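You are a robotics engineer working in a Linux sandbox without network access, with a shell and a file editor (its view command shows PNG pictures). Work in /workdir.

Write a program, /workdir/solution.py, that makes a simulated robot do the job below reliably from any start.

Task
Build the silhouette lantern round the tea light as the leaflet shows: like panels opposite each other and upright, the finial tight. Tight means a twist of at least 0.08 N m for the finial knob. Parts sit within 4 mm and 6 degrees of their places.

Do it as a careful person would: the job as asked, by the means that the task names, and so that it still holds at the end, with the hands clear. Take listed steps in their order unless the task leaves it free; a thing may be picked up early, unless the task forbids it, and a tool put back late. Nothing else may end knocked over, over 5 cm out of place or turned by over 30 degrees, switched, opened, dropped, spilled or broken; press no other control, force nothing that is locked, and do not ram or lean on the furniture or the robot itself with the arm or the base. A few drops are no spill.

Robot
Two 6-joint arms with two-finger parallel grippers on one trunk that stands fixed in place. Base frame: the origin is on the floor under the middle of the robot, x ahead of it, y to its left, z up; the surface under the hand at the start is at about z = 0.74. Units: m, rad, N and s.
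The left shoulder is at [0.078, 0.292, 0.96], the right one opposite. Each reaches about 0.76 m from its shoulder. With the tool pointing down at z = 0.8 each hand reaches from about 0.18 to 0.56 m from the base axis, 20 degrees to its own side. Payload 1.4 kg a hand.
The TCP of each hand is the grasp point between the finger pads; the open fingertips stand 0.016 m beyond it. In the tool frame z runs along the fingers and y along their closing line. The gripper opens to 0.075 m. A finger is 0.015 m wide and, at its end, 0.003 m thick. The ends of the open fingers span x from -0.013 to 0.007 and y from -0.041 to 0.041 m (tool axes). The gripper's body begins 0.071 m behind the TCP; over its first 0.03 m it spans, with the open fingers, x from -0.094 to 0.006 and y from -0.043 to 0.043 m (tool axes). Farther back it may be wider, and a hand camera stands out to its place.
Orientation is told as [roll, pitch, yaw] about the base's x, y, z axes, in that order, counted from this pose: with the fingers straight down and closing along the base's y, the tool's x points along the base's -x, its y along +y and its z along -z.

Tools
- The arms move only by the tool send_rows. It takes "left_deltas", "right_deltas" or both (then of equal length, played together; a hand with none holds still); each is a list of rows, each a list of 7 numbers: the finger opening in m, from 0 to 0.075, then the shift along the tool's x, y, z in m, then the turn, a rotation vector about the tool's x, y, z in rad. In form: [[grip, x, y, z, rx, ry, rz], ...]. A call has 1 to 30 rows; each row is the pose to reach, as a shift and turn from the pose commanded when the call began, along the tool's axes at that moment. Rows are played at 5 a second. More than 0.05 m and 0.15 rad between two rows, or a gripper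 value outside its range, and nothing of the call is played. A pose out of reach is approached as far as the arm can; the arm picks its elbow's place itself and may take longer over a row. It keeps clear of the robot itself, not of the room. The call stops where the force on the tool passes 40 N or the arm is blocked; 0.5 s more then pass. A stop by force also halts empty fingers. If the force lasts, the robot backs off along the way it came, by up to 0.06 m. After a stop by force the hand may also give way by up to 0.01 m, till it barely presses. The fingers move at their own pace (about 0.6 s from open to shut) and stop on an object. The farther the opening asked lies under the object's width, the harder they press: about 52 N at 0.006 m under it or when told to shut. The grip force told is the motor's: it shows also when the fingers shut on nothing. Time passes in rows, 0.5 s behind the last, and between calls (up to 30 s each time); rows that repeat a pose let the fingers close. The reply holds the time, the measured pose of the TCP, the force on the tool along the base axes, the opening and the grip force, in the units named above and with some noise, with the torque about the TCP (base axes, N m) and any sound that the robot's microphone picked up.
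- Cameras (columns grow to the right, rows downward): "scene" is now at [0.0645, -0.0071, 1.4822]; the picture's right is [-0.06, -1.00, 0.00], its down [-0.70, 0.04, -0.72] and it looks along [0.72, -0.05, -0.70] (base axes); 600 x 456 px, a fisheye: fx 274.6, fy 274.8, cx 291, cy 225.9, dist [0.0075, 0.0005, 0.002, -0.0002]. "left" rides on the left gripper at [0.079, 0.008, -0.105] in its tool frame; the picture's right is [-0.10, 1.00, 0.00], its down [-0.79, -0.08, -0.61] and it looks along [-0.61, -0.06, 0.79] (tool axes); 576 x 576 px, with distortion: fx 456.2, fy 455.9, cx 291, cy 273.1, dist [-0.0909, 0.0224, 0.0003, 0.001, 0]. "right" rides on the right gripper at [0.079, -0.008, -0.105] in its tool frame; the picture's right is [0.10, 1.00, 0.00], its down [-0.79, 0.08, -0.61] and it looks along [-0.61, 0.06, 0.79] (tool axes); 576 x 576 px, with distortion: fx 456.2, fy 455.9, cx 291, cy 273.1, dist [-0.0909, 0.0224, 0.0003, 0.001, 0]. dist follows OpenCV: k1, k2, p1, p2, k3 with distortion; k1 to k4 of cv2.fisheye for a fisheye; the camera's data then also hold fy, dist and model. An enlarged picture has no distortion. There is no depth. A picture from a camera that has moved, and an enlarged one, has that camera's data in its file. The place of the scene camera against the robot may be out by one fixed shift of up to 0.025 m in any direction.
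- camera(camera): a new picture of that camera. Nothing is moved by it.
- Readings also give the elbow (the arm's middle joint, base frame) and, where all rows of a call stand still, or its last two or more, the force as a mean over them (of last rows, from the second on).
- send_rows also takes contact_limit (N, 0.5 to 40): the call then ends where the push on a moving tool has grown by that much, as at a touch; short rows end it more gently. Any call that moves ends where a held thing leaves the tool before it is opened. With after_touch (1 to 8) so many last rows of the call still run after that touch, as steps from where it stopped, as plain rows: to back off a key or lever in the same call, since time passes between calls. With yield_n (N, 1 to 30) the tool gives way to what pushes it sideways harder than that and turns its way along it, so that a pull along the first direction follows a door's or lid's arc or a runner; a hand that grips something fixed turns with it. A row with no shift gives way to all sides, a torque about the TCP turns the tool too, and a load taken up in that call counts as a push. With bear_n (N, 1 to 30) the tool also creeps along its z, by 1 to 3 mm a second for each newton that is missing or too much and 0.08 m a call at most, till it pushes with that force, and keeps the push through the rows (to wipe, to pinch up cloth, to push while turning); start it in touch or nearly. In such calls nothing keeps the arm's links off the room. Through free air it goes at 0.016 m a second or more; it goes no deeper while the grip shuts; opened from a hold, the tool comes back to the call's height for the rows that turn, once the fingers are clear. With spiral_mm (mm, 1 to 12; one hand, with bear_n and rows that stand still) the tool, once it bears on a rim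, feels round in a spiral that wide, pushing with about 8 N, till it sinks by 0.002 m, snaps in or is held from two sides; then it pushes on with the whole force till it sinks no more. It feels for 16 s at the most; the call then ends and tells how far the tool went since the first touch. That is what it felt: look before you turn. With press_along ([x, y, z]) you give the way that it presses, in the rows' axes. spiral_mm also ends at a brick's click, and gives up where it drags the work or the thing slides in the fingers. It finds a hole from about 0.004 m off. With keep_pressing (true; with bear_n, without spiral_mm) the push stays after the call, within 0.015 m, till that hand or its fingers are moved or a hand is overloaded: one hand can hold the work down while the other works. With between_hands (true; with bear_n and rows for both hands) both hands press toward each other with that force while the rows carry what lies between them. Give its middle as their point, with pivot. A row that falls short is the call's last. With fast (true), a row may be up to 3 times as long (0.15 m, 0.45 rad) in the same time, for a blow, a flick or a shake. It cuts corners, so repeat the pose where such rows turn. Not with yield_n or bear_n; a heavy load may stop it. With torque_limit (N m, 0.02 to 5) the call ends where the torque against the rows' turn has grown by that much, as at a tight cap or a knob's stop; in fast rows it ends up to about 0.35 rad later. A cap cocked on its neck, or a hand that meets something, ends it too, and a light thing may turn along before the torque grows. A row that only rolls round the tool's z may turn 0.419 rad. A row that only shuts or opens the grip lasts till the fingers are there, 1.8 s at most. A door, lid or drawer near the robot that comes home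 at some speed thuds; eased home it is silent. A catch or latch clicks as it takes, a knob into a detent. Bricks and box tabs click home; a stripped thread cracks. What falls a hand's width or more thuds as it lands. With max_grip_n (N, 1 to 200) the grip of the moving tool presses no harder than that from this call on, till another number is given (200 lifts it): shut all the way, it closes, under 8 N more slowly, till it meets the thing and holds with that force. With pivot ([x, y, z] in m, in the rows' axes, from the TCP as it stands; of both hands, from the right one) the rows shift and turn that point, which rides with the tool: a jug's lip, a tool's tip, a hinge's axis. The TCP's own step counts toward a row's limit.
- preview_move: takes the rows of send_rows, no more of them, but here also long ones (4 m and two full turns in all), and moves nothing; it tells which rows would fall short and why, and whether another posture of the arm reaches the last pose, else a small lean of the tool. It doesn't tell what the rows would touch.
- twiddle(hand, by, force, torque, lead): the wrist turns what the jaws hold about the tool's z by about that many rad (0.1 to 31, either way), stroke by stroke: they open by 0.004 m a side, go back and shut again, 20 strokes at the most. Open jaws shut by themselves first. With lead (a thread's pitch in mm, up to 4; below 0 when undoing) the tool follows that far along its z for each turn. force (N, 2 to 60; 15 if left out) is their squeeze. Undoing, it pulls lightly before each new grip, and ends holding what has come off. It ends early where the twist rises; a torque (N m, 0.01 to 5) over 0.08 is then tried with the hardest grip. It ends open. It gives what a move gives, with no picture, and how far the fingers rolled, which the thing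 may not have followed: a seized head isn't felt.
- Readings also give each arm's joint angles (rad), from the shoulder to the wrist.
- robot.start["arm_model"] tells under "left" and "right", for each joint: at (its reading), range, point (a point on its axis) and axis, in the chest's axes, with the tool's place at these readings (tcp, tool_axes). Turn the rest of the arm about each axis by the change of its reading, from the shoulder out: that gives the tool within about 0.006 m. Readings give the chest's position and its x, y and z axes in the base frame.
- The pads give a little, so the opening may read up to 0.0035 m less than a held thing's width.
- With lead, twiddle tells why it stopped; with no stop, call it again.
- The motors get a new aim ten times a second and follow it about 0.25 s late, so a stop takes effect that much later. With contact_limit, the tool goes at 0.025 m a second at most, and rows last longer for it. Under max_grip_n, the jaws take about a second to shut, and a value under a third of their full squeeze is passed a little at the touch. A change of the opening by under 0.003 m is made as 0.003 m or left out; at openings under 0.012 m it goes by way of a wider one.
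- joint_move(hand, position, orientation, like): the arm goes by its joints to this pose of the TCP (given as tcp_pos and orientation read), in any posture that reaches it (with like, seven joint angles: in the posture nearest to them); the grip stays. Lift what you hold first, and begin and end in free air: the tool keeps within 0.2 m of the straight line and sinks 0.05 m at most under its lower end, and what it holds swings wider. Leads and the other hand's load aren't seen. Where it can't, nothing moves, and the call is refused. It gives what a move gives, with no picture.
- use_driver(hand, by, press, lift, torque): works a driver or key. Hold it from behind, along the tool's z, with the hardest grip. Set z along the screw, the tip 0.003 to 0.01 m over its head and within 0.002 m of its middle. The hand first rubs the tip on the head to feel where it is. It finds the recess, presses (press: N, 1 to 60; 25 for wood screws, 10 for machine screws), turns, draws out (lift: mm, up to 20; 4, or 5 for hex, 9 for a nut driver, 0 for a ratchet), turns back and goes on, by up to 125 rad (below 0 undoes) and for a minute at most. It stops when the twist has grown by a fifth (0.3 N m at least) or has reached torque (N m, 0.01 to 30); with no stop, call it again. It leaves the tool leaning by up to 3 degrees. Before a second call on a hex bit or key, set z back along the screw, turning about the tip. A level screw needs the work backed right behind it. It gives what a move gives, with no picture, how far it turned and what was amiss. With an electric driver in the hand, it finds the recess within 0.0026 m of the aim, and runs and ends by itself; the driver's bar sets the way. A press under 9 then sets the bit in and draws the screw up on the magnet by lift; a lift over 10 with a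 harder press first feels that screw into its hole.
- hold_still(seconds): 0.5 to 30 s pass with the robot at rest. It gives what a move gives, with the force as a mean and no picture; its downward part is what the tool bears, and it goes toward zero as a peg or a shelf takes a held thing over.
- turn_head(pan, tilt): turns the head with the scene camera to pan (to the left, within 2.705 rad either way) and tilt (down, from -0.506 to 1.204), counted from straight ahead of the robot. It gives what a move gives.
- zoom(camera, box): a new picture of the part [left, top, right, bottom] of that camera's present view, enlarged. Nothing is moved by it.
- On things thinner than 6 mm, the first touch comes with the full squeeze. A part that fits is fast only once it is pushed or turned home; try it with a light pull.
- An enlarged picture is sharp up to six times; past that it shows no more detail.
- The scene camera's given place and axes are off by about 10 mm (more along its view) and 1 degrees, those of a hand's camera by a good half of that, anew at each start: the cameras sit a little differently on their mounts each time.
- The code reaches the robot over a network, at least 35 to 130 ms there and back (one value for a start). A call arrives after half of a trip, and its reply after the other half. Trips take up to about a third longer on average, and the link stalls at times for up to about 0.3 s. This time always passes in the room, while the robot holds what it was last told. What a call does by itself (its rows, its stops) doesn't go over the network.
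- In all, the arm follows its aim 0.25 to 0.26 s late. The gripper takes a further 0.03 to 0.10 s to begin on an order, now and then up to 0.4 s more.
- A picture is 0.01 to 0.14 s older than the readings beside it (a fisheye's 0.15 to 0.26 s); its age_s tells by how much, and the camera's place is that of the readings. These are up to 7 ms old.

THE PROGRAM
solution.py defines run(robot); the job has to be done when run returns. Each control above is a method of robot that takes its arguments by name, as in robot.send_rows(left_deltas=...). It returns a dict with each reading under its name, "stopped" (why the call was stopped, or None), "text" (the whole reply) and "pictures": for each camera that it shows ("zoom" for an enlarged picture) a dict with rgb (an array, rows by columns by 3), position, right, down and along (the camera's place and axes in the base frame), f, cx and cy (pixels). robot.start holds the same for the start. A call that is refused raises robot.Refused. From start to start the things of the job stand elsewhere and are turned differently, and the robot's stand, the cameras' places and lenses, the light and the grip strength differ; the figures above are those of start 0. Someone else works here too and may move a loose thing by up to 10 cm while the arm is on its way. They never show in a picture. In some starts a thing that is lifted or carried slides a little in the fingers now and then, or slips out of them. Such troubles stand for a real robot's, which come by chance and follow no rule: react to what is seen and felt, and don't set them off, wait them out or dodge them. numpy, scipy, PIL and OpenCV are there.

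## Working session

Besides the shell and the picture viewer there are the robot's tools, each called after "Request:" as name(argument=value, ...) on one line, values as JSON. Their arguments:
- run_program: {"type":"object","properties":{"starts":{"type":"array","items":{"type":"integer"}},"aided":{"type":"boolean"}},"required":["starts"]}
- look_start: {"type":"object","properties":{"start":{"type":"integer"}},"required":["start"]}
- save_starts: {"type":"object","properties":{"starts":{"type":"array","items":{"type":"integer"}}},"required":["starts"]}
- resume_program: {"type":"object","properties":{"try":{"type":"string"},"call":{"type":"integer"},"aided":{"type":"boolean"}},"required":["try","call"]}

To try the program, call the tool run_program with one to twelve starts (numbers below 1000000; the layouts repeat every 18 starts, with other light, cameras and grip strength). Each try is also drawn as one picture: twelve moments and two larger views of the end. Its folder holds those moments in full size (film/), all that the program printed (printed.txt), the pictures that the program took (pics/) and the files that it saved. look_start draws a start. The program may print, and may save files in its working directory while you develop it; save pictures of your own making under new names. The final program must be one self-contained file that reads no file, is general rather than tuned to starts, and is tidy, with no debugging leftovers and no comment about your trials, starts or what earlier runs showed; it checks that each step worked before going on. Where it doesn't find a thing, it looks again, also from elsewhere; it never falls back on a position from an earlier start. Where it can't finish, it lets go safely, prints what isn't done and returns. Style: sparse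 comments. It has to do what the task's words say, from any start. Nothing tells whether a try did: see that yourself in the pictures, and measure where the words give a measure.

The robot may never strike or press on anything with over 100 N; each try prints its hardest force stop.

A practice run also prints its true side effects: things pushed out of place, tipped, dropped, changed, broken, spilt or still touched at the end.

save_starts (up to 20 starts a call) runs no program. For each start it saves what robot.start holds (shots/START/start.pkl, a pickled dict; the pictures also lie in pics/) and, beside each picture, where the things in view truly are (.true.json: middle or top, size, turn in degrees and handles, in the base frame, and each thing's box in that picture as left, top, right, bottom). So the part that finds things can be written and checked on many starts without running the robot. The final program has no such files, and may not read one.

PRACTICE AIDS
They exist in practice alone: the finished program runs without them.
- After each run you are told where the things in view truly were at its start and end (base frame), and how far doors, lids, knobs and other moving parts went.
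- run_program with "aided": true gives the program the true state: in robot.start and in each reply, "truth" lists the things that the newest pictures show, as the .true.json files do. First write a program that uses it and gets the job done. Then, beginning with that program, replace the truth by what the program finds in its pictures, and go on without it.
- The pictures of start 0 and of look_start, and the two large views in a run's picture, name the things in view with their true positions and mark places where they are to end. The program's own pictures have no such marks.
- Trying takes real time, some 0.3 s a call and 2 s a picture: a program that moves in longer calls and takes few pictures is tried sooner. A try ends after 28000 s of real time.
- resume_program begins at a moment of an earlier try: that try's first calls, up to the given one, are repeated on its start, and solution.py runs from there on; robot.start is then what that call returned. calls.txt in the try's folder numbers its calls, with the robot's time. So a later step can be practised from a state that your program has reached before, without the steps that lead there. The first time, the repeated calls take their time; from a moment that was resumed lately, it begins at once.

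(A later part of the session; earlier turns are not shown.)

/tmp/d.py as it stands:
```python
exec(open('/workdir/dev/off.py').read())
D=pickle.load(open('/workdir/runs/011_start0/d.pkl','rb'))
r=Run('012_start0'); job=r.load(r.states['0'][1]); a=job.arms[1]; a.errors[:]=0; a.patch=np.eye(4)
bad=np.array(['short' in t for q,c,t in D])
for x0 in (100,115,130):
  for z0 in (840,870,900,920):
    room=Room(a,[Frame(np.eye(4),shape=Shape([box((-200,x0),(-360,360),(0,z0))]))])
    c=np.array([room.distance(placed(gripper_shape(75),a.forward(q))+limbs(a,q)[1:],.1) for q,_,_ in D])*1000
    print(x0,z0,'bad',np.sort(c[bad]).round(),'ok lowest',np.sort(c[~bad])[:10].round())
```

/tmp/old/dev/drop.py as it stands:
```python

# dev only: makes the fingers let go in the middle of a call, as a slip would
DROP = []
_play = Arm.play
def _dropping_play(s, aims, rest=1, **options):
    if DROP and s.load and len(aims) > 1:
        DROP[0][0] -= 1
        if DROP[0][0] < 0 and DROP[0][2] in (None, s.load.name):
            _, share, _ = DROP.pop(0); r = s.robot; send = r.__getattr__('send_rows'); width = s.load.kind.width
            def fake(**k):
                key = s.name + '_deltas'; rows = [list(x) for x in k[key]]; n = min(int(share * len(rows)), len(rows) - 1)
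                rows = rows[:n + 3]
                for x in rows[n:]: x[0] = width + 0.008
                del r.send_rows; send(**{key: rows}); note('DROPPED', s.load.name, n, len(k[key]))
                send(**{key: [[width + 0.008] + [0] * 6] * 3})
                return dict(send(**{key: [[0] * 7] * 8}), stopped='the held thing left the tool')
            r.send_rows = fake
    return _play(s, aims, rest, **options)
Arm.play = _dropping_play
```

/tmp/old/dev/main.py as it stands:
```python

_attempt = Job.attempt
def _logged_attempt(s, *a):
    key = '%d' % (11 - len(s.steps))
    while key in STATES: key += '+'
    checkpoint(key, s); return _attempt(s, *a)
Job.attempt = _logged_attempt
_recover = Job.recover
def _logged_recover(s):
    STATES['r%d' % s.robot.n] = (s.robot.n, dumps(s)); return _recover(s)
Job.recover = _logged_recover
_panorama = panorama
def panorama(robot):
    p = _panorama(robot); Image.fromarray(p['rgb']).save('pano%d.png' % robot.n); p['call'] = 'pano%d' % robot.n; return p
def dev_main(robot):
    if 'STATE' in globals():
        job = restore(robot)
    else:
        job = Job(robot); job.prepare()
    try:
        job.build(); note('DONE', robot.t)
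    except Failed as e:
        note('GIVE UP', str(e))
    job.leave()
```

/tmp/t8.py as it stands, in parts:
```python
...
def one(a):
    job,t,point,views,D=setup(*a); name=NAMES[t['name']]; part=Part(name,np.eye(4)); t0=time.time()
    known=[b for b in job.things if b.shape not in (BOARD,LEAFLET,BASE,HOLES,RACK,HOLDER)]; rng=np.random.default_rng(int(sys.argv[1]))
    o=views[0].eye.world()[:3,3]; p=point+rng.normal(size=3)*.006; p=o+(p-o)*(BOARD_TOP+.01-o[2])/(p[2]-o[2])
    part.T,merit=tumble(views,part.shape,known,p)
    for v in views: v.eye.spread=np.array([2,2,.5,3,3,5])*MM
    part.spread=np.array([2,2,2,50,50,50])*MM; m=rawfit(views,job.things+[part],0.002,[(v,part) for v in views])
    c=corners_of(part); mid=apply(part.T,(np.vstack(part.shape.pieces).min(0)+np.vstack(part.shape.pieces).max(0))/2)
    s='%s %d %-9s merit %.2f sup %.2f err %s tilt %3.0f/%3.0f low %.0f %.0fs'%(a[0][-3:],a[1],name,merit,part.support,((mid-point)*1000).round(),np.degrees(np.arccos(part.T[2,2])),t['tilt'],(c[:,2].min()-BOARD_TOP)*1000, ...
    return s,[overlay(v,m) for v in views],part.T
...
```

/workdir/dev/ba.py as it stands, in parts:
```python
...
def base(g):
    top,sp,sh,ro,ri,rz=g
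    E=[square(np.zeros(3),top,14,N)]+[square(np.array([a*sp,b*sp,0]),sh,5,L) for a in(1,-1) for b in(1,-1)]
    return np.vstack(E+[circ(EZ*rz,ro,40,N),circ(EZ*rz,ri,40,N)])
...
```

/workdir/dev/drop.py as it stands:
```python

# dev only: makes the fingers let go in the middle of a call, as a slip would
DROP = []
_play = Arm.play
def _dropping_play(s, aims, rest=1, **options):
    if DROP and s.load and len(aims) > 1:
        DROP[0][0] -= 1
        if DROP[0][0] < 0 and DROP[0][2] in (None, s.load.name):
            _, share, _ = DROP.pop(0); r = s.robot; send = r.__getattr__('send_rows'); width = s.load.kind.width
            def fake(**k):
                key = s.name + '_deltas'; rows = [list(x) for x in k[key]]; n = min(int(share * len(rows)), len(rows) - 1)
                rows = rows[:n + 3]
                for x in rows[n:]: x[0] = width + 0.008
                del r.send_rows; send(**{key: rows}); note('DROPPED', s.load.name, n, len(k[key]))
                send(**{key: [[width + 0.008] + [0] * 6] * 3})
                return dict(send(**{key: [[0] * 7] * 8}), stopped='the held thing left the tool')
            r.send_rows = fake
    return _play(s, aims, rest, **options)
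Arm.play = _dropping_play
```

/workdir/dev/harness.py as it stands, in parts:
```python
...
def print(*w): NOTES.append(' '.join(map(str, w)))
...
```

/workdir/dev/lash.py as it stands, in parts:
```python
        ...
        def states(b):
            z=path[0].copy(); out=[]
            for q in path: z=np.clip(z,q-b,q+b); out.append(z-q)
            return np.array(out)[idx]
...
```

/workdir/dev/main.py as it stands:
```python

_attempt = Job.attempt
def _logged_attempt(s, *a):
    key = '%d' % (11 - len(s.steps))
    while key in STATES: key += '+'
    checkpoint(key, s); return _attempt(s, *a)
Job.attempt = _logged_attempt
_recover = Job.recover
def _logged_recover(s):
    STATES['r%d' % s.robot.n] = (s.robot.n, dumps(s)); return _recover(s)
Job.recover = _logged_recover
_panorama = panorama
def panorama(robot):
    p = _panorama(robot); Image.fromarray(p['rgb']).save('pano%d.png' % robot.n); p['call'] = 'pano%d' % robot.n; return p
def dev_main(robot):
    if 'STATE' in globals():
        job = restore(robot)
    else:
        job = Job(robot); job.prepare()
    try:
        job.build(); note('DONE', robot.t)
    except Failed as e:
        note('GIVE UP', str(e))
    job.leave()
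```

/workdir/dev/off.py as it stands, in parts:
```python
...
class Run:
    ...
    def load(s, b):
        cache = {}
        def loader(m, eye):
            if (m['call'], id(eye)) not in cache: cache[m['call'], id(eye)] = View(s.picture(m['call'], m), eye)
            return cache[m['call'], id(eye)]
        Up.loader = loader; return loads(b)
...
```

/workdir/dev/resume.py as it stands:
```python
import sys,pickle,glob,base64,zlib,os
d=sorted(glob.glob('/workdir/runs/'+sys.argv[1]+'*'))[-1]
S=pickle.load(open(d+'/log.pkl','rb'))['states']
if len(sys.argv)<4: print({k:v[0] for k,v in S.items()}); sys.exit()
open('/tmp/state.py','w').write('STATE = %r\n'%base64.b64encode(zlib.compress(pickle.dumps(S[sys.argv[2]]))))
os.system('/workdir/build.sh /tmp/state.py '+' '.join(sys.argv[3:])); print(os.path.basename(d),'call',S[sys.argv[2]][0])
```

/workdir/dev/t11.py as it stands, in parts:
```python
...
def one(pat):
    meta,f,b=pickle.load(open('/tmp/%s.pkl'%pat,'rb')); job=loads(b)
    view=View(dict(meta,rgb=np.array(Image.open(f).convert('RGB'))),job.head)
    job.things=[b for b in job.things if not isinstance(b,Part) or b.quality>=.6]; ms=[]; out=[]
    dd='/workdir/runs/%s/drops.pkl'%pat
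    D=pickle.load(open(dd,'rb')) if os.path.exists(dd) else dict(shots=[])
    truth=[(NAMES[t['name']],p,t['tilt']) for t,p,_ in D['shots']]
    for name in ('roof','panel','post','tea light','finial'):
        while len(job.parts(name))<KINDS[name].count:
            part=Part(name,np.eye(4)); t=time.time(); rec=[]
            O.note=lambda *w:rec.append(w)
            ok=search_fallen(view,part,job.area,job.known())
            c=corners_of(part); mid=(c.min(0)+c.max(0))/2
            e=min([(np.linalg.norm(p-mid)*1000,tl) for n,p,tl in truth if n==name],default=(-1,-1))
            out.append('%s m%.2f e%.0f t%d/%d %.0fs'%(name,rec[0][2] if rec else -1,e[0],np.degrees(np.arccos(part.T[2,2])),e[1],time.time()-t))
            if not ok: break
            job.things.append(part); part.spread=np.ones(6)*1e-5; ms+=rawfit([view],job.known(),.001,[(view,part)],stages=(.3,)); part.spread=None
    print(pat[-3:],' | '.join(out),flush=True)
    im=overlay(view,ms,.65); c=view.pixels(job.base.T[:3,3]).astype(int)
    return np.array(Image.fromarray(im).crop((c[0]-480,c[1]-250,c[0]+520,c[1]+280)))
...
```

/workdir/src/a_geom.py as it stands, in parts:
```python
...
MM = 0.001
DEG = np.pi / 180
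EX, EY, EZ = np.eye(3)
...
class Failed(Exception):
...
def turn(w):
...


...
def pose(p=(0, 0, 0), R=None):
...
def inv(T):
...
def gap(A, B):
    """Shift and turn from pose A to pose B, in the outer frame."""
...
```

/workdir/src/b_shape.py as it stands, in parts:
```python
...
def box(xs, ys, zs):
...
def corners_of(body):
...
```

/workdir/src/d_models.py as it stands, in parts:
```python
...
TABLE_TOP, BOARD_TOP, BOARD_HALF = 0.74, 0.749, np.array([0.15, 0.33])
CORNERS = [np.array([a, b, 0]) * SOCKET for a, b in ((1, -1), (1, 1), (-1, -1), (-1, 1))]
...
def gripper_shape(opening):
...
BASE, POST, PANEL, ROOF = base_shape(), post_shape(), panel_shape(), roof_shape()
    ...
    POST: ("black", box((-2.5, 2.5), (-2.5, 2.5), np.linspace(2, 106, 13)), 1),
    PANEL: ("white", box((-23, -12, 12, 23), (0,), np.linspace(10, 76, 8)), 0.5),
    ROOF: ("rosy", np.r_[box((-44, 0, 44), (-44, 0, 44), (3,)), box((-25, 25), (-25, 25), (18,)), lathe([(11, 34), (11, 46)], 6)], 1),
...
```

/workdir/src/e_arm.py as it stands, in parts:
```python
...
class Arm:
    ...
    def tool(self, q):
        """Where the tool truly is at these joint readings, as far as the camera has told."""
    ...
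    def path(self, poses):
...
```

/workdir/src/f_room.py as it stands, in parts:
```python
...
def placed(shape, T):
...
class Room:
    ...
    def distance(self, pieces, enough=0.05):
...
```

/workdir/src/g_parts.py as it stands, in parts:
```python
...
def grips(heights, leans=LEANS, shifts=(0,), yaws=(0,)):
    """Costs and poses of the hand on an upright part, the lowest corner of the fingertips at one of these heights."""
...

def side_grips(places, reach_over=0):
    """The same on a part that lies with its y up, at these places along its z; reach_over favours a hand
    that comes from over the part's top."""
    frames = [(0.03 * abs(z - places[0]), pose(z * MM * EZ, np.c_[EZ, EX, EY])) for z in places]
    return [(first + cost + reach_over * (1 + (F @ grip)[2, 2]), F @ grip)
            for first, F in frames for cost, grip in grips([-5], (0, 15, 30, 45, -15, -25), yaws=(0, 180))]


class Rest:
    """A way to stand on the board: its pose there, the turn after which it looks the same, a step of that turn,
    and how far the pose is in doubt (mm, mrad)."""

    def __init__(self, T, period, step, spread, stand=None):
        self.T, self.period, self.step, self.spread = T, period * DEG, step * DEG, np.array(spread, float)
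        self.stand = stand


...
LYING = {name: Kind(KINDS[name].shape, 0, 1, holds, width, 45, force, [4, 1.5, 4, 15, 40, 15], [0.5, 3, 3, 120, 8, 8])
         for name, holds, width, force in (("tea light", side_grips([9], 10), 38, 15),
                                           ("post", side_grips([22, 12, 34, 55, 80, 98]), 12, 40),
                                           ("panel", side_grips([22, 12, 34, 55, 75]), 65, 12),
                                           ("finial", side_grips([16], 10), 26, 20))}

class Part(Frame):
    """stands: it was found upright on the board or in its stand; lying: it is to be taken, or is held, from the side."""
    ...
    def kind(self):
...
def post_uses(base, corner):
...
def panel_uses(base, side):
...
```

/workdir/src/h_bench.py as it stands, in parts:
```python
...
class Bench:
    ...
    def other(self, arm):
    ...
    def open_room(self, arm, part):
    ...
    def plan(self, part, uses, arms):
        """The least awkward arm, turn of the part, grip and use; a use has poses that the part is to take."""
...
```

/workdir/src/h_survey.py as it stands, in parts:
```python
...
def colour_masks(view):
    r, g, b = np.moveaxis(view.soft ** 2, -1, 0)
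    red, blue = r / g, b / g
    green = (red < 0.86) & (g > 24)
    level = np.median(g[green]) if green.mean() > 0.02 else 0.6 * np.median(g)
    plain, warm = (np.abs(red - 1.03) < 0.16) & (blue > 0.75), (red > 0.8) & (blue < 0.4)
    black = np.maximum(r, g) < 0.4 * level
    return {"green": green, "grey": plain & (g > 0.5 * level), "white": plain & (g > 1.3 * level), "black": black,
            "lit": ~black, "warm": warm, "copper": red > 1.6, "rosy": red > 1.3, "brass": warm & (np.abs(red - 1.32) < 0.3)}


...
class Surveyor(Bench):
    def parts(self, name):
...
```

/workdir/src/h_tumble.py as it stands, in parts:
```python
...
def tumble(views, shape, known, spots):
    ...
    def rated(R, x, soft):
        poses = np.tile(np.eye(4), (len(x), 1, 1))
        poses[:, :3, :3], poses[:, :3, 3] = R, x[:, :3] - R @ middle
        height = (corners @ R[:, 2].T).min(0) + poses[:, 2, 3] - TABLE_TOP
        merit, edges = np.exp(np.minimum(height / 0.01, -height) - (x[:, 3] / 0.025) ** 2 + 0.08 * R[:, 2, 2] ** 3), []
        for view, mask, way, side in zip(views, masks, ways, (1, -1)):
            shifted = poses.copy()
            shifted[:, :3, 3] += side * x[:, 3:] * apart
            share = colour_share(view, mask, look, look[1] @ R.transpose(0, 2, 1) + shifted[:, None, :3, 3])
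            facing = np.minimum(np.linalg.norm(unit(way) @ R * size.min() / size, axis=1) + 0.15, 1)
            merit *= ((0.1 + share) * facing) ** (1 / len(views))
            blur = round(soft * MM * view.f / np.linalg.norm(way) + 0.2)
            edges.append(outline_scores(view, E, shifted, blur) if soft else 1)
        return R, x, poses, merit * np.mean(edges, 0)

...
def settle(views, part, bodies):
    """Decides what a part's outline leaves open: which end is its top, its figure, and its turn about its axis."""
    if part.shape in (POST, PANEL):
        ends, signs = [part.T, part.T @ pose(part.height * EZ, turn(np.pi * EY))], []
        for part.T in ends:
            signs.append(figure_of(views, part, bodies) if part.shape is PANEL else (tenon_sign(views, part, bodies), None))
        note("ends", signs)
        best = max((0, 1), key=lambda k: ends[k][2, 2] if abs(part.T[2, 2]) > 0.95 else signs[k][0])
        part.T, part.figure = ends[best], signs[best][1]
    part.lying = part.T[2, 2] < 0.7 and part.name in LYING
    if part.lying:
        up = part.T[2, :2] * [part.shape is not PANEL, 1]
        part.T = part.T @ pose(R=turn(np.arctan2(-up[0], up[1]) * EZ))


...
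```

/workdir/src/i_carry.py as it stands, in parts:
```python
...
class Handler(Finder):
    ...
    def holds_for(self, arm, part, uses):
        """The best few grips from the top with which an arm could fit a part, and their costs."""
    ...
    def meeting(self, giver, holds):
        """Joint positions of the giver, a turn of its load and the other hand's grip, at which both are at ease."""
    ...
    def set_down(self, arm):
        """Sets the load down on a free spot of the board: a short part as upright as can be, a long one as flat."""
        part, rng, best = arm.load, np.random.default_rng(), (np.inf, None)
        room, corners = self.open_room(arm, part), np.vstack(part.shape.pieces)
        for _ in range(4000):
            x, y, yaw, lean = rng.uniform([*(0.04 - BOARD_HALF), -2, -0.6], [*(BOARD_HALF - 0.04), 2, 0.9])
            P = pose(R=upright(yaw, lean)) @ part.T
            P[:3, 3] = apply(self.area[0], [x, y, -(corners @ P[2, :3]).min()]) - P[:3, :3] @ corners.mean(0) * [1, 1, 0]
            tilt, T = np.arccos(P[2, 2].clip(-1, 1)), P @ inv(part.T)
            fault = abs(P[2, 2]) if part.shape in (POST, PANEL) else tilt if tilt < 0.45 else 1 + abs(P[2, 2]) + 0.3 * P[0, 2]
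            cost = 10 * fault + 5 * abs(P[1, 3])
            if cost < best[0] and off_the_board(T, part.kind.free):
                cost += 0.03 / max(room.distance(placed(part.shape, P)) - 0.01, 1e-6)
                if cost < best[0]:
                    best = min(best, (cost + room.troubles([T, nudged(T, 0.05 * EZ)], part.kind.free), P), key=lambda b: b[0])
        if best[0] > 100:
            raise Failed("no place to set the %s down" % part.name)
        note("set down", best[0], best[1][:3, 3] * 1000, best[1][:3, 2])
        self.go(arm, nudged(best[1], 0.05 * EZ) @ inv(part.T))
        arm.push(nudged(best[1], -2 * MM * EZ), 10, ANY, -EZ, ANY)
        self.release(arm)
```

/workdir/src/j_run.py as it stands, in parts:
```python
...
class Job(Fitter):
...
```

View /tmp/d.png

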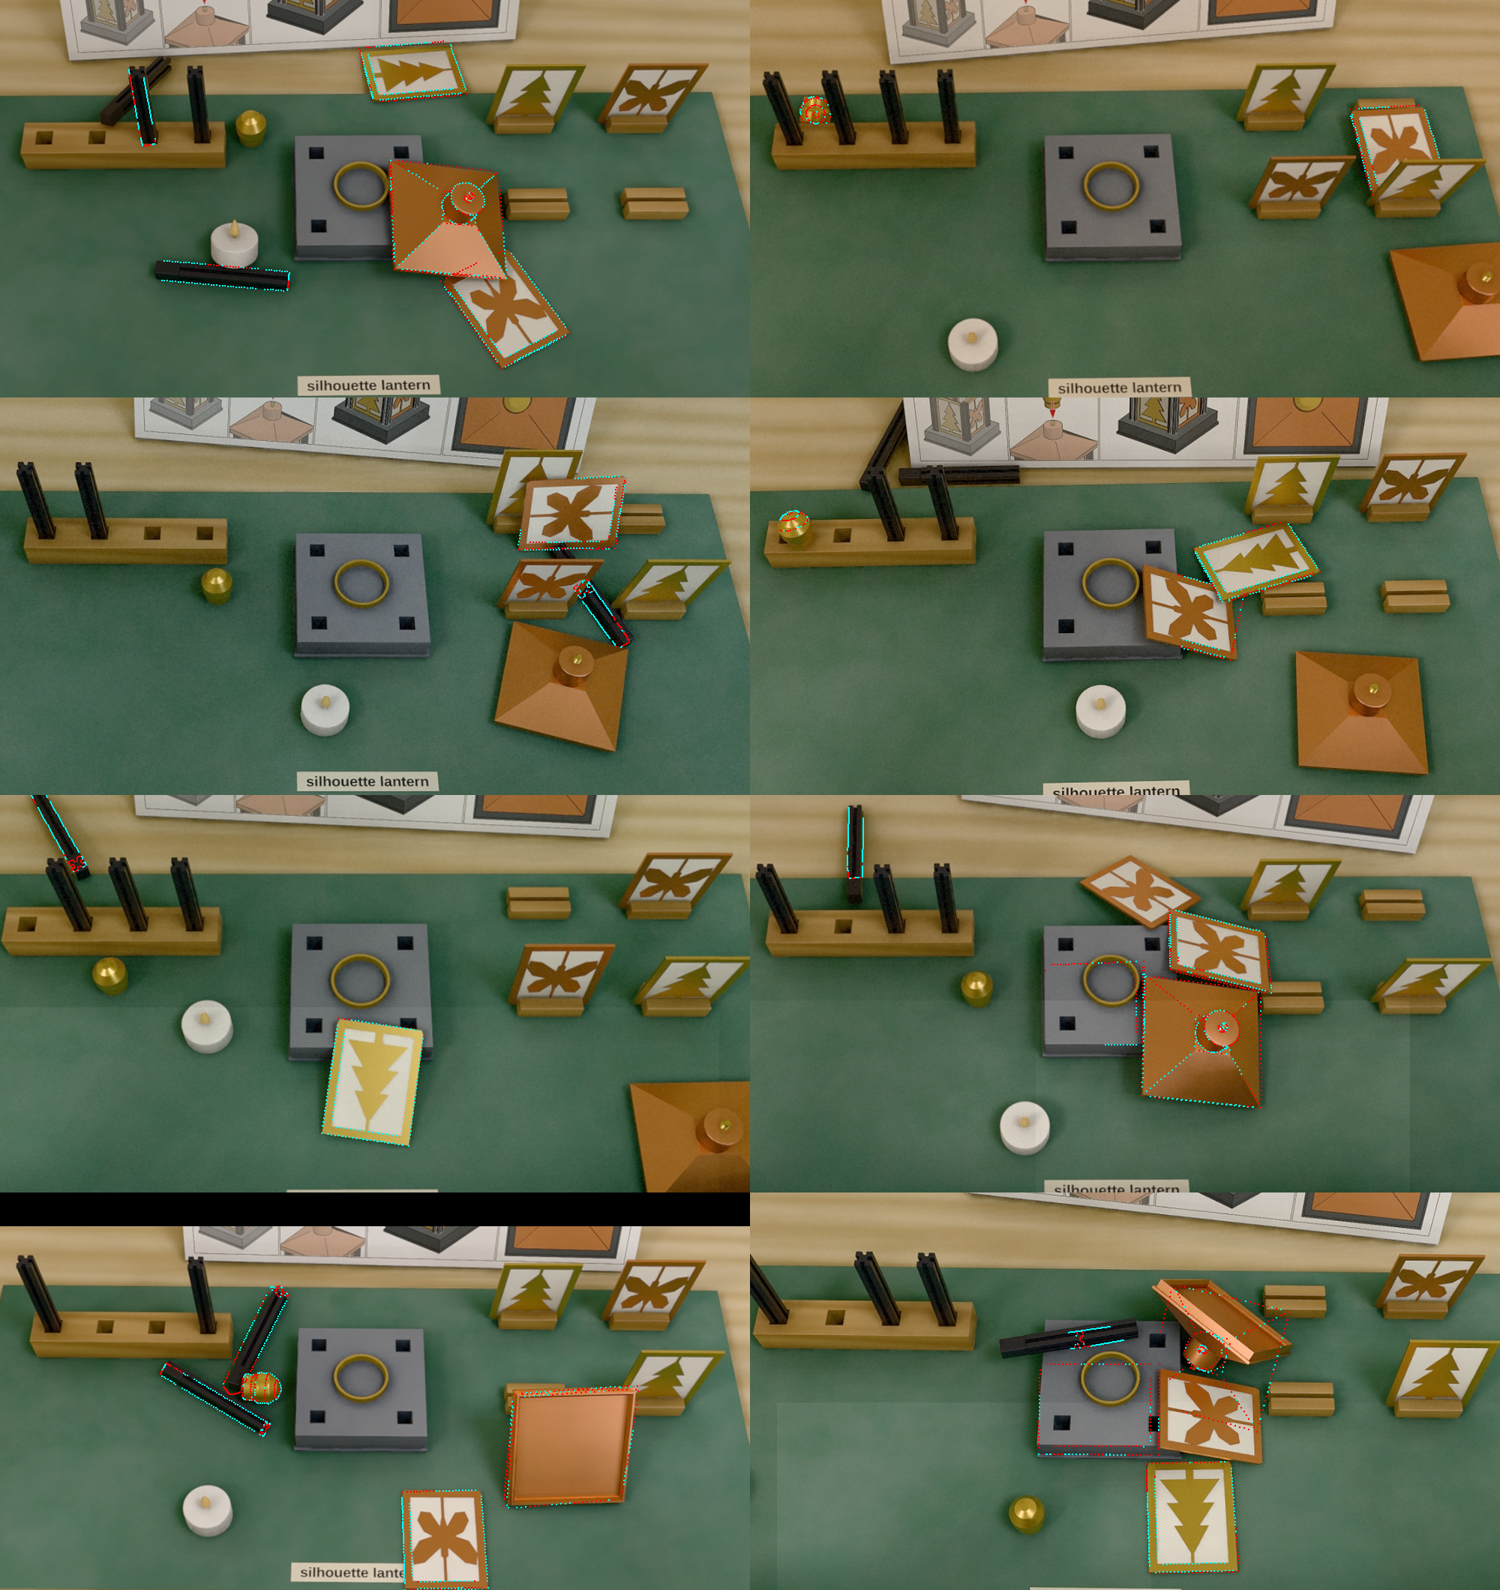

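```bash
cd /workdir && python3 - <<'EOF'
import sys; sys.path.insert(0,'/workdir')
from dev.ed import *
p='src/h_tumble.py'
sub(p,"""        merit, edges = np.exp(np.minimum(height / 0.01, -height) - (x[:, 3] / 0.025) ** 2 + 0.08 * R[:, 2, 2] ** 3), []
""","""        odds = np.minimum(height, 0) / 0.01 - (x[:, 2] - BOARD_TOP) / 0.25 - (x[:, 3] / 0.025) ** 2 + 0.08 * R[:, 2, 2] ** 3
        merit, edges = np.exp(odds), []
""")
sub('src/d_models.py','PANEL: ("white", box((-23','PANEL: ("paper", box((-23')
sub('src/h_survey.py','''"lit": ~black, "warm": warm, "copper": red > 1.6, "rosy": red > 1.3, "brass": warm & (np.abs(red - 1.32) < 0.3)}''','''"paper": plain & (g > 1.6 * level), "lit": ~black, "warm": warm, "copper": red > 1.6, "rosy": red > 1.3,
            "brass": warm & (np.abs(red - 1.32) < 0.3)}''')
EOF
sed -i 's/tumble(views,part.shape,known,p)/tumble(views,part.shape,known,p[None])/; s/size=3)\*.006/size=3)*.012/' /tmp/t8.py; cp /tmp/t8.py dev/t8.py
OMP_NUM_THREADS=1 PYTHONPATH=/workdir timeout 250 python3 dev/t11.py;  OMP_NUM_THREADS=1 PYTHONPATH=/workdir timeout 300 python3 dev/t8.py 0 ""
```

```text
101 panel m0.54 e9 t89/90 2s | finial m0.45 e8 t4/124 1s
102 panel m0.62 e13 t117/90 3s | post m0.33 e359 t66/90 2s | post m0.27 e259 t95/90 2s
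100 roof m0.62 e-1 t15/-1 4s | panel m0.78 e-1 t90/-1 2s | panel m0.73 e-1 t92/-1 2s | post m0.60 e-1 t93/-1 1s | post m0.43 e-1 t99/-1 2s | post m0.38 e-1 t61/-1 2s
104 panel m0.83 e6 t69/111 3s | post m0.74 e10 t84/95 2s
103 panel m0.70 e-1 t88/-1 3s | panel m0.54 e-1 t114/-1 3s | post m0.29 e-1 t78/-1 2s | post m0.30 e-1 t91/-1 2s | finial m0.53 e-1 t25/-1 1s
106 roof m0.53 e-1 t151/-1 4s | panel m0.82 e-1 t90/-1 2s | post m0.63 e-1 t100/-1 2s | post m0.52 e-1 t91/-1 1s | finial m0.67 e-1 t87/-1 1s
105 roof m0.56 e8 t14/15 5s | panel m0.68 e27 t92/77 2s | panel m0.55 e7 t77/104 2s | post m0.61 e5 t92/97 1s
107 roof m0.31 e24 t142/132 4s | panel m0.87 e3 t88/90 2s | panel m0.68 e5 t108/67 2s | post m0.56 e30 t84/90 1s
0 101 0 tea light merit 0.76 sup 0.70 err [-3.  1.  1.] tilt   0/  0 low 1 2s
1 101 1 post      merit 0.23 sup 0.86 err [-0.  2.  0.] tilt   0/  0 low 0 2s
2 101 2 post      merit 0.26 sup 0.84 err [ 0.  3. -3.] tilt   0/  0 low -2 2s
3 101 3 panel     merit 0.42 sup 0.96 err [ 2. -0. -1.] tilt   4/  4 low -0 4s
4 101 4 panel     merit 0.51 sup 0.87 err [1. 2. 1.] tilt  90/ 90 low 15 4s
5 101 5 panel     merit 0.43 sup 0.58 err [ 45.  -2. -25.] tilt  97/  7 low 10 4s
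6 101 6 roof      merit 0.59 sup 0.82 err [ 1. -1.  2.] tilt   0/  0 low 1 9s
7 101 7 finial    merit 0.36 sup 0.36 err [1. 2. 2.] tilt  61/124 low -1 2s
8 102 0 tea light merit 0.71 sup 0.75 err [-0.  3.  1.] tilt   1/  0 low 0 3s
9 102 2 post      merit 0.22 sup 0.63 err [-3. -0.  1.] tilt  91/ 90 low -1 4s
10 102 3 panel     merit 0.46 sup 0.36 err [ 13. -26. -12.] tilt  81/  7 low -5 5s
11 102 4 panel     merit 0.54 sup 0.75 err [ 3. -1. -6.] tilt  93/ 90 low -7 5s
12 102 5 roof      merit 0.68 sup 0.74 err [-1. -1.  0.] tilt   0/  0 low -1 8s
13 102 6 finial    merit 0.63 sup 0.88 err [-2.  0. -1.] tilt   1/  0 low -2 2s
14 104 0 tea light merit 0.78 sup 0.72 err [-2.  1. -0.] tilt   1/  0 low -1 3s
15 104 1 post      merit 0.63 sup 0.78 err [-1.  7.  0.] tilt  95/ 95 low -8 3s
16 104 2 post      merit 0.24 sup 0.43 err [ 46.  16. -42.] tilt 103/  0 low -8 2s
17 104 3 panel     merit 0.70 sup 0.97 err [0. 2. 1.] tilt  69/111 low 1 4s
18 104 4 panel     merit 0.47 sup 0.88 err [-1. -1. -1.] tilt   3/  3 low -1 3s
19 104 5 roof      merit 0.57 sup 0.77 err [-3. -2.  2.] tilt   0/  0 low 1 8s
20 104 6 finial    merit 0.52 sup 0.85 err [-3.  2. -1.] tilt   0/  0 low -1 2s
21 105 0 tea light merit 0.78 sup 0.74 err [-3. -1.  3.] tilt   0/  0 low 3 3s
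22 105 1 post      merit 0.41 sup 0.76 err [-4.  4.  0.] tilt  84/ 97 low -8 3s
23 105 2 post      merit 0.31 sup 0.60 err [-1.  1. 12.] tilt   0/  0 low 12 3s
24 105 3 panel     merit 0.43 sup 0.85 err [0. 1. 1.] tilt  76/104 low -8 5s
25 105 4 panel     merit 0.58 sup 0.89 err [-0. -1.  0.] tilt 103/ 77 low 4 5s
26 105 5 roof      merit 0.57 sup 0.77 err [-1. -0.  1.] tilt  15/ 15 low 1 8s
27 105 6 finial    merit 0.64 sup 0.84 err [-1. -0. -0.] tilt   0/  0 low -1 2s
28 107 0 tea light merit 0.76 sup 0.72 err [-2.  5. -0.] tilt   1/  0 low -1 2s
29 107 1 post      merit 0.41 sup 0.41 err [  7.  -1. -10.] tilt  91/ 90 low 14 2s
30 107 2 post      merit 0.33 sup 0.82 err [ 0.  3. -3.] tilt   1/  0 low -3 2s
31 107 3 panel     merit 0.52 sup 0.81 err [-1.  1.  1.] tilt  90/ 90 low -0 4s
32 107 4 panel     merit 0.72 sup 0.88 err [-0. -0. -0.] tilt 113/ 67 low -1 4s
33 107 5 roof      merit 0.18 sup 0.13 err [30. 15.  3.] tilt   8/132 low -8 8s
34 107 6 finial    merit 0.54 sup 0.38 err [-2. -6. -4.] tilt  66/  0 low -5 1s
```

```bash
cd /workdir && cat > dev/t12.py <<'EOF'
from dev.off import *
import dev.off as O
O.note=lambda *w:None
def one(a):
    pat,name,seed=a
    r=Run(pat); cp={'post':'2','panel':'6','finial':'10','tea light':'0'}[name]; job=r.load(r.states[cp][1]); rng=np.random.default_rng(seed)
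    for arm in job.arms: arm.q=arm.home; arm.hand.T=arm.tool(arm.q); arm.girth=0
    part=[p for p in job.parts(name) if not p.fitted][0]
    B=job.base.T
    for _ in range(100):
        part.T=pose(B[:3,3]*[1,1,0]+[rng.uniform(-.12,.08),rng.uniform(-.25,.25),0],turn(rng.uniform(-3.14,3.14)*EZ)@turn(90*DEG*EX))
        part.T[2,3]+=BOARD_TOP-corners_of(part)[:,2].min()
        if job.open_room(job.arms[0],part).distance(placed(part.shape,part.T))>.004: break
    part.lying=True; t=time.time()
    uses={'post':lambda:post_uses(B,CORNERS[1]),'panel':lambda:panel_uses(B,-EX)}.get(name,lambda:None)()
    holds={arm:job.holds_for(arm,part,uses) if uses else [] for arm in job.arms}; t1=time.time()
    s='%s %-7s at %s holds %s'%(pat[-2:],name,(gap(B,part.T)[:2]*1000).round(),[len(h) for h in holds.values()])
    try: giver,R,grip,_=job.plan(part,[([],None)],[arm for arm in job.arms if holds[job.other(arm)]] or job.arms)
    except Failed as e: return s+' NO PICK'
    t2=time.time(); s+=' %s z%.0f lean %.0f'%(giver.name,grip[2,3]*1000,np.degrees(np.arccos(-(part.T@grip)[2,2])))
    giver.load=part; part.parent=giver.hand; part.T=inv(grip); giver.width=part.kind.width; giver.hand.shape=gripper_shape(round(giver.width/MM))
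    rec=[]; O.note=lambda *w:rec.append(w)
    m=job.meeting(giver,holds[job.other(giver)]); t3=time.time()
    s+=' meet %.1f'%rec[0][1]
    if m: s+=' up %s'%(giver.tool(m[0])@part.T)[:3,2].round(1)
    else:
        job.go=lambda *a:(_ for _ in ()).throw(Failed('ok'))
        try: job.set_down(giver)
        except Failed as e: s+=' setdown %s %s'%(e,[np.round(x,2) for x in rec[-1][1:]] if len(rec)>1 else '')
    return s+' times %.0f %.0f %.0f %.0f'%(t1-t,t2-t1,t3-t2,time.time()-t3)
if __name__=='__main__':
    import multiprocessing as mp
    C=[('029_start%d'%k,n,k) for n in sys.argv[1].split(',') for k in (76,83,84,85,86,87,88,89)]
    with mp.Pool(2) as Q:
        for o in Q.imap(one,C,1): print(o,flush=True)
EOF
OMP_NUM_THREADS=1 PYTHONPATH=/workdir timeout 550 python3 dev/t12.py "post,panel,finial,tea light"
```

```text
76 post    at [-26. 227.] holds [8, 8] left z21 lean 0 meet 3.0 up [ 0.1 -0.9  0.5] times 2 0 14 0
83 post    at [-59. -79.] holds [8, 8] right z27 lean 15 meet 3.1 up [-1.   0.1 -0. ] times 2 0 8 0
84 post    at [ 29. -85.] holds [8, 8] NO PICK
85 post    at [-111.  -14.] holds [8, 8] right z23 lean 0 meet inf setdown ok [np.float64(0.93), array([323.01, -16.35, 754.7 ]), array([-0.64, -0.77,  0.01])] times 3 0 8 0
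86 post    at [-79. 157.] holds [8, 8] left z21 lean 0 meet 3.0 up [ 0.1 -0.7  0.7] times 3 0 14 0
87 post    at [-60. 213.] holds [8, 8] left z23 lean 0 meet 2.1 up [-1.  -0.3 -0.1] times 2 0 7 0
88 post    at [18. 81.] holds [8, 8] left z27 lean 15 meet 3.3 up [-0.9  0.4  0.1] times 3 0 10 0
89 post    at [-116.   20.] holds [8, 8] left z21 lean 0 meet 3.1 up [-0.3 -0.8  0.6] times 3 0 17 0
76 panel   at [-26. 227.] holds [8, 8] left z21 lean 0 meet 3.1 up [ 0.3 -0.6  0.7] times 1 0 9 0
83 panel   at [-59. -79.] holds [8, 8] left z40 lean 25 meet inf setdown ok [np.float64(1.34), array([282.77, 116.54, 750.2 ]), array([0.45, 0.89, 0.  ])] times 1 0 8 0
84 panel   at [77. 43.] holds [8, 8] NO PICK
85 panel   at [-111.  -14.] holds [8, 8] left z33 lean 0 meet 3.7 up [ 0.2 -0.5  0.9] times 1 0 7 0
86 panel   at [ -47. -101.] holds [8, 8] NO PICK
87 panel   at [-60. 213.] holds [8, 8] left z23 lean 0 meet inf setdown ok [np.float64(1.68), array([319.58, 178.66, 750.2 ]), array([-1.  , -0.09,  0.  ])] times 1 0 6 0
88 panel   at [18. 81.] holds [8, 8] left z84 lean 30 meet inf setdown ok [np.float64(1.58), array([354.42, -67.65, 750.2 ]), array([-0.14,  0.99,  0.02])] times 1 1 7 0
89 panel   at [-90. 124.] holds [8, 8] left z19 lean 15 meet inf setdown ok [np.float64(1.81), array([240.74, 205.6 , 750.51]), array([-0.52, -0.85, -0.  ])] times 1 0 7 0
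76 finial  at [ -8. 233.] holds [0, 0] right z22 lean 25 meet inf setdown ok [np.float64(3.85), array([253.74, -26.28, 752.22]), array([-0.04,  0.29,  0.96])] times 0 0 0 1multiprocessing.pool.RemoteTraceback: 
"""
Traceback (most recent call last):
  File "/workdir/dev/t12.py", line 8, in one
    part=[p for p in job.parts(name) if not p.fitted][0]
         ~~~~~~~~~~~~~~~~~~~~~~~~~~~~~~~~~~~~~~~~~~~~^^^
IndexError: list index out of range
"""

The above exception was the direct cause of the following exception:

Traceback (most recent call last):
  File "/workdir/dev/t12.py", line 35, in <module>
    for o in Q.imap(one,C,1): print(o,flush=True)
             ~~~~~~^^^^^^^^^
IndexError: list index out of range
```

```bash
cd /workdir && cat > dev/t13.py <<'EOF'
from dev.off import *
import dev.off as O
O.note=lambda *w:None
def one(a):
    name,z,yaw,lean,side=a
    r=Run('029_start85'); cp={'post':'2','panel':'6'}[name]; job=r.load(r.states[cp][1])
    for arm in job.arms: arm.q=arm.home; arm.hand.T=arm.tool(arm.q); arm.girth=0
    part=[p for p in job.parts(name) if not p.fitted][0]; B=job.base.T; part.lying=True
    uses={'post':lambda:post_uses(B,CORNERS[1]),'panel':lambda:panel_uses(B,-EX)}[name]()
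    giver=job.arms[side]; holds=job.holds_for(job.other(giver),part,uses)
    grip=pose(z*MM*EZ,np.c_[EZ,EX,EY])@grips([-5],(lean,),yaws=(yaw,))[0][1]
    giver.load=part; part.parent=giver.hand; part.T=inv(grip); giver.width=part.kind.width; giver.hand.shape=gripper_shape(round(giver.width/MM))
    rec=[]; O.note=lambda *w:rec.append(w); job.meeting(giver,holds)
    return '%s z%d yaw%d lean%d %s toolz.z %.1f toolx.z %.1f: %.1f'%(name,z,yaw,lean,giver.name,grip[2,2],grip[2,0],rec[0][1])
if __name__=='__main__':
    import multiprocessing as mp
    C=[(n,z,y,l,s) for n in sys.argv[1].split(',') for z in (12,34) for y in (0,180) for l in (-25,0,30) for s in (0,1)]
    with mp.Pool(2) as Q:
        for o in Q.imap(one,C,1): print(o,flush=True)
EOF
OMP_NUM_THREADS=1 PYTHONPATH=/workdir timeout 550 python3 dev/t13.py post,panel
```

```text
post z12 yaw0 lean-25 left toolz.z -0.4 toolx.z -0.9: 6.4
post z12 yaw0 lean-25 right toolz.z -0.4 toolx.z -0.9: inf
post z12 yaw0 lean0 left toolz.z 0.0 toolx.z -1.0: 2.5
post z12 yaw0 lean0 right toolz.z 0.0 toolx.z -1.0: 2.5
post z12 yaw0 lean30 left toolz.z 0.5 toolx.z -0.9: 1.7
post z12 yaw0 lean30 right toolz.z 0.5 toolx.z -0.9: 1.5
post z12 yaw180 lean-25 left toolz.z 0.4 toolx.z 0.9: inf
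post z12 yaw180 lean-25 right toolz.z 0.4 toolx.z 0.9: inf
post z12 yaw180 lean0 left toolz.z 0.0 toolx.z 1.0: inf
post z12 yaw180 lean0 right toolz.z 0.0 toolx.z 1.0: inf
post z12 yaw180 lean30 left toolz.z -0.5 toolx.z 0.9: inf
post z12 yaw180 lean30 right toolz.z -0.5 toolx.z 0.9: inf
post z34 yaw0 lean-25 left toolz.z -0.4 toolx.z -0.9: inf
post z34 yaw0 lean-25 right toolz.z -0.4 toolx.z -0.9: inf
post z34 yaw0 lean0 left toolz.z 0.0 toolx.z -1.0: 3.8
post z34 yaw0 lean0 right toolz.z 0.0 toolx.z -1.0: 3.8
post z34 yaw0 lean30 left toolz.z 0.5 toolx.z -0.9: 2.8
post z34 yaw0 lean30 right toolz.z 0.5 toolx.z -0.9: 2.7
post z34 yaw180 lean-25 left toolz.z 0.4 toolx.z 0.9: inf
post z34 yaw180 lean-25 right toolz.z 0.4 toolx.z 0.9: inf
post z34 yaw180 lean0 left toolz.z 0.0 toolx.z 1.0: 4.9
post z34 yaw180 lean0 right toolz.z 0.0 toolx.z 1.0: 5.9
post z34 yaw180 lean30 left toolz.z -0.5 toolx.z 0.9: 5.6
post z34 yaw180 lean30 right toolz.z -0.5 toolx.z 0.9: inf
panel z12 yaw0 lean-25 left toolz.z -0.4 toolx.z -0.9: inf
panel z12 yaw0 lean-25 right toolz.z -0.4 toolx.z -0.9: inf
panel z12 yaw0 lean0 left toolz.z 0.0 toolx.z -1.0: 2.7
panel z12 yaw0 lean0 right toolz.z 0.0 toolx.z -1.0: 2.7
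panel z12 yaw0 lean30 left toolz.z 0.5 toolx.z -0.9: 2.2
panel z12 yaw0 lean30 right toolz.z 0.5 toolx.z -0.9: 2.2
panel z12 yaw180 lean-25 left toolz.z 0.4 toolx.z 0.9: inf
panel z12 yaw180 lean-25 right toolz.z 0.4 toolx.z 0.9: inf
panel z12 yaw180 lean0 left toolz.z 0.0 toolx.z 1.0: 6.6
panel z12 yaw180 lean0 right toolz.z 0.0 toolx.z 1.0: inf
panel z12 yaw180 lean30 left toolz.z -0.5 toolx.z 0.9: inf
panel z12 yaw180 lean30 right toolz.z -0.5 toolx.z 0.9: inf
panel z34 yaw0 lean-25 left toolz.z -0.4 toolx.z -0.9: inf
panel z34 yaw0 lean-25 right toolz.z -0.4 toolx.z -0.9: inf
panel z34 yaw0 lean0 left toolz.z 0.0 toolx.z -1.0: 3.5
panel z34 yaw0 lean0 right toolz.z 0.0 toolx.z -1.0: 4.0
panel z34 yaw0 lean30 left toolz.z 0.5 toolx.z -0.9: 2.8
panel z34 yaw0 lean30 right toolz.z 0.5 toolx.z -0.9: 2.8
panel z34 yaw180 lean-25 left toolz.z 0.4 toolx.z 0.9: inf
panel z34 yaw180 lean-25 right toolz.z 0.4 toolx.z 0.9: inf
panel z34 yaw180 lean0 left toolz.z 0.0 toolx.z 1.0: 5.2
panel z34 yaw180 lean0 right toolz.z 0.0 toolx.z 1.0: 5.4
panel z34 yaw180 lean30 left toolz.z -0.5 toolx.z 0.9: inf
panel z34 yaw180 lean30 right toolz.z -0.5 toolx.z 0.9: inf
```

```bash
cd /workdir && python3 - <<'EOF'
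import sys; sys.path.insert(0,'/workdir')
from dev.ed import *
p='src/g_parts.py'
cut(p,"def side_grips","class Rest",'''def side_grips(places, bias):
    """The same on a part that lies with its y up, at these places along its z. bias is the cost of
    the tool's x and z pointing towards the part's top."""
    frames = [(0.03 * abs(z - places[0]), pose(z * MM * EZ, np.c_[EZ, EX, EY])) for z in places]
    return [(first + cost + np.linalg.norm(bias) + (F @ grip)[2, [0, 2]] @ bias, F @ grip)
            for first, F in frames for cost, grip in grips([-5], (0, 15, 30, 45, -15, -25), yaws=(0, 180))]


''')
sub(p,"side_grips([9], 10)","side_grips([9], (0, 10))")
sub(p,"side_grips([16], 10)","side_grips([16], (0, 10))")
sub(p,"side_grips([22, 12, 34, 55, 80, 98])","side_grips([20, 12, 34, 55, 80, 98], (3, -2))")
sub(p,"side_grips([22, 12, 34, 55, 75])","side_grips([20, 12, 34, 55, 75], (3, -2))")
p='src/i_carry.py'
sub(p,"""            fault = abs(P[2, 2]) if part.shape in (POST, PANEL) else tilt if tilt < 0.45 else 1 + abs(P[2, 2]) + 0.3 * P[0, 2]
""","""            if part.shape in (POST, PANEL):
                fault = abs(P[2, 2]) + 0.2 * (1 - P[0, 2])
            else:
                fault = tilt if tilt < 0.45 else 1.3 + abs(P[2, 2]) + 0.3 * P[0, 2]
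""")
sub(p,'''a short part as upright as can be, a long one as flat."""''','''a short part as upright as can be, a long one
        flat and pointing ahead."""''')
sub('dev/t12.py',"    part=[p for p in job.parts(name) if not p.fitted][0]\n","    part=([p for p in job.parts(name) if not p.fitted]+[Part(name,np.eye(4))])[0]\n")
EOF
OMP_NUM_THREADS=1 PYTHONPATH=/workdir timeout 550 python3 dev/t12.py "post,panel,finial,tea light" 2>&1 | sed 's/np.float64//; s/array//g' | cut -c1-190
```

```text
76 post    at [-26. 227.] holds [8, 8] left z15 lean 15 meet 2.1 up [-0.2 -0.7  0.7] times 3 0 15 0
83 post    at [-59. -79.] holds [8, 8] left z58 lean 15 meet inf setdown ok [(1.47), ([303.2 ,  79.06, 754.7 ]), ([0.94, 0.35, 0.01])] times 3 0 15 0
84 post    at [ 29. -85.] holds [8, 8] NO PICK
85 post    at [-111.  -14.] holds [8, 8] left z15 lean 15 meet 2.2 up [ 0.1 -0.8  0.5] times 3 0 20 0
86 post    at [-79. 157.] holds [8, 8] left z19 lean 0 meet 2.9 up [-0.  -0.8  0.6] times 3 0 18 0
87 post    at [-60. 213.] holds [8, 8] left z33 lean 0 meet 3.9 up [ 0.3 -0.8  0.5] times 3 0 17 0
88 post    at [18. 81.] holds [8, 8] left z35 lean 0 meet inf setdown ok [(3.21), ([460.13, 105.6 , 755.41]), ([ 0.2 ,  0.98, -0.01])] times 4 1 12 0
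89 post    at [-116.   20.] holds [8, 8] left z19 lean 0 meet 3.0 up [-0.1 -0.9  0.5] times 3 0 15 0
76 panel   at [-26. 227.] holds [8, 8] left z15 lean 15 meet 2.6 up [-0.3 -0.8  0.5] times 1 0 7 0
83 panel   at [-59. -79.] holds [8, 8] left z58 lean 15 meet inf setdown ok [(1.4), ([274.34,  72.08, 752.5 ]), ([ 0.99,  0.16, -0.03])] times 1 0 8 0
84 panel   at [77. 43.] holds [8, 8] NO PICK
85 panel   at [-111.  -14.] holds [8, 8] left z33 lean 0 meet 3.5 up [ 0.4 -0.4  0.8] times 1 0 11 0
86 panel   at [ -47. -101.] holds [8, 8] NO PICK
87 panel   at [-60. 213.] holds [8, 8] right z11 lean 30 meet 2.3 up [0.4 0.9 0.3] times 1 0 9 0
88 panel   at [18. 81.] holds [8, 8] left z84 lean 30 meet inf setdown ok [(3.86), ([347.05,  37.92, 760.94]), ([ 0.28,  0.95, -0.13])] times 2 1 9 0
89 panel   at [-90. 124.] holds [8, 8] left z14 lean 25 meet inf setdown ok [(4.23), ([308.39, 259.3 , 750.2 ]), ([0.14, 0.99, 0.04])] times 1 0 7 1
76 finial  at [ -8. 233.] holds [0, 0] right z22 lean 25 meet inf setdown ok [(4.18), ([278.9 ,  98.55, 752.19]), ([-0.  ,  0.29,  0.96])] times 0 0 0 1
83 finial  at [ -57. -228.] holds [0, 0] right z22 lean 25 meet inf setdown ok [(4.18), ([ 330.95, -127.34,  751.65]), ([0.1 , 0.22, 0.97])] times 0 0 0 1
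84 finial  at [  48. -142.] holds [0, 0] right z21 lean 15 meet inf setdown ok [(11.35), ([373.25,  20.56, 762.17]), ([-0.92, -0.39, -0.01])] times 0 0 0 0
85 finial  at [-111.  -14.] holds [0, 0] right z28 lean 45 meet inf setdown ok [(3.43), ([ 360.46, -144.87,  751.12]), ([-0.1 ,  0.17,  0.98])] times 0 0 0 1
86 finial  at [  72. -184.] holds [0, 0] right z28 lean 45 meet inf setdown ok [(3.42), ([ 244.64, -113.87,  751.29]), ([-0.06,  0.2 ,  0.98])] times 0 0 0 1
87 finial  at [ -6. 142.] holds [0, 0] left z25 lean 30 meet inf setdown ok [(12.25), ([351.34, 103.5 , 761.78]), ([-0.73,  0.68,  0.02])] times 0 0 0 1
88 finial  at [-79. 102.] holds [0, 0] right z17 lean 0 meet inf setdown ok [(11.68), ([ 386.14, -166.43,  762.09]), ([-0.98,  0.19, -0.  ])] times 0 0 0 0
89 finial  at [ -5. 135.] holds [0, 0] left z7 lean 30 meet inf setdown ok [(13.92), ([261.77, 151.47, 762.78]), ([-0.33, -0.94, -0.04])] times 0 0 0 1
76 tea light at [ -8. 233.] holds [0, 0] right z15 lean 25 meet inf setdown ok [(3.85), ([252.26, -30.62, 754.2 ]), ([-0.06,  0.28,  0.96])] times 0 0 0 1
83 tea light at [-59. -79.] holds [0, 0] left z18 lean 30 meet inf setdown ok [(6.3), ([369.61, 213.92, 756.79]), ([-0.04,  0.43,  0.9 ])] times 0 0 0 0
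84 tea light at [  48. -142.] holds [0, 0] NO PICK
85 tea light at [-111.  -14.] holds [0, 0] right z21 lean 45 meet inf setdown ok [(4.43), ([335.9 , -73.75, 753.34]), ([ 0.06, -0.23,  0.97])] times 0 0 0 1
86 tea light at [  72. -184.] holds [0, 0] NO PICK
87 tea light at [-60. 213.] holds [0, 0] left z21 lean 45 meet inf setdown ok [(3.17), ([243.79,  -6.8 , 753.25]), ([-0.15, -0.18,  0.97])] times 0 0 0 1
88 tea light at [-79. 102.] holds [0, 0] left z8 lean 0 meet inf setdown ok [(13.72), ([441.99, 126.03, 768.8 ]), ([-0.41, -0.91, -0.05])] times 0 0 0 0
89 tea light at [ -5. 135.] holds [0, 0] right z3 lean 25 meet inf setdown ok [(12.07), ([251.33, 119.52, 768.  ]), ([-0.77,  0.63,  0.  ])] times 0 0 0 1
```

```bash
cd /workdir && echo "DROP.append([1, 0.45, 'post'])" > /tmp/d.py && python3 dev/resume.py 029_start85 1 dev/drop.py /tmp/d.py dev/main.py && cat >> dev/main.py <<'EOF'
_build_attempt = Job.attempt
def _stopping_attempt(s, *a):
    if 11 - len(s.steps) >= globals().get('STOP', 99): raise KeyError('stop')
    return _build_attempt(s, *a)
Job.attempt = _stopping_attempt
EOF
echo "STOP = 2" >> /tmp/d.py; python3 dev/resume.py 029_start85 1 dev/drop.py /tmp/d.py dev/main.py
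```

```text
2537 solution.py
029_start85 call 87
2543 solution.py
029_start85 call 87
```

Request:
resume_program(try="029_start85", call=87)

```text
start 85: the program ran to its end; ended at 568 s after 148 calls; force stops 0; side effects: none; picture: runs/030_start85/film.png
truly, at the start (base frame, m): battery tea light middle [0.293, 0.006, 0.766], turned -14.0 degrees; corner post middle [0.477, 0.248, 0.803], turned -90.0 degrees; corner post middle [0.477, 0.203, 0.803], turned -90.0 degrees; corner post middle [0.477, 0.158, 0.803], turned -90.0 degrees; corner post middle [0.477, 0.113, 0.803], turned -90.0 degrees; fir tree panel middle [0.505, -0.17, 0.792], turned -90.0 degrees; butterfly panel middle [0.505, -0.27, 0.792], turned -90.0 degrees; fir tree panel middle [0.415, -0.27, 0.792], turned -90.0 degrees; butterfly panel middle [0.415, -0.17, 0.792], turned -90.0 degrees; lantern roof middle [0.317, -0.21, 0.776], turned -90.0 degrees; finial knob middle [0.431, 0.297, 0.764], turned -156.0 degrees; lantern base middle [0.422, -0.02, 0.765], turned -90.0 degrees; green job board middle [0.392, -0.02, 0.756], turned -90.0 degrees; lantern leaflet middle [0.657, -0.055, 0.873], turned -91.0 degrees
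truly, at the end (base frame, m): battery tea light middle [0.422, -0.019, 0.792], turned 46.0 degrees; corner post middle [0.458, -0.056, 0.809], turned -90.0 degrees; corner post middle [0.477, 0.203, 0.803], turned -90.0 degrees; corner post middle [0.477, 0.158, 0.803], turned -90.0 degrees; corner post middle [0.477, 0.113, 0.803], turned -90.0 degrees; fir tree panel middle [0.504, -0.17, 0.792], turned -90.0 degrees; butterfly panel middle [0.504, -0.27, 0.792], turned -90.0 degrees; fir tree panel middle [0.413, -0.27, 0.792], turned -90.0 degrees; butterfly panel middle [0.413, -0.17, 0.792], turned -90.0 degrees; lantern roof middle [0.317, -0.21, 0.776], turned -90.0 degrees; finial knob middle [0.431, 0.297, 0.764], turned -156.0 degrees; lantern base middle [0.422, -0.02, 0.765], turned -90.0 degrees; green job board middle [0.392, -0.02, 0.756], turned -90.0 degrees; lantern leaflet middle [0.657, -0.055, 0.873], turned -91.0 degrees
f.steps[0], failures < 5)
    ~~~~~~~~~~~~^^^^^^^^^^^^^^^^^^^^^^^^^^^^^^
  File "solution.py", line 2541, in _stopping_attempt
    if 11 - len(s.steps) >= globals().get('STOP', 99): raise KeyError('stop')
                                                       ^^^^^^^^^^^^^^^^^^^^^^
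KeyError: 'stop'
```

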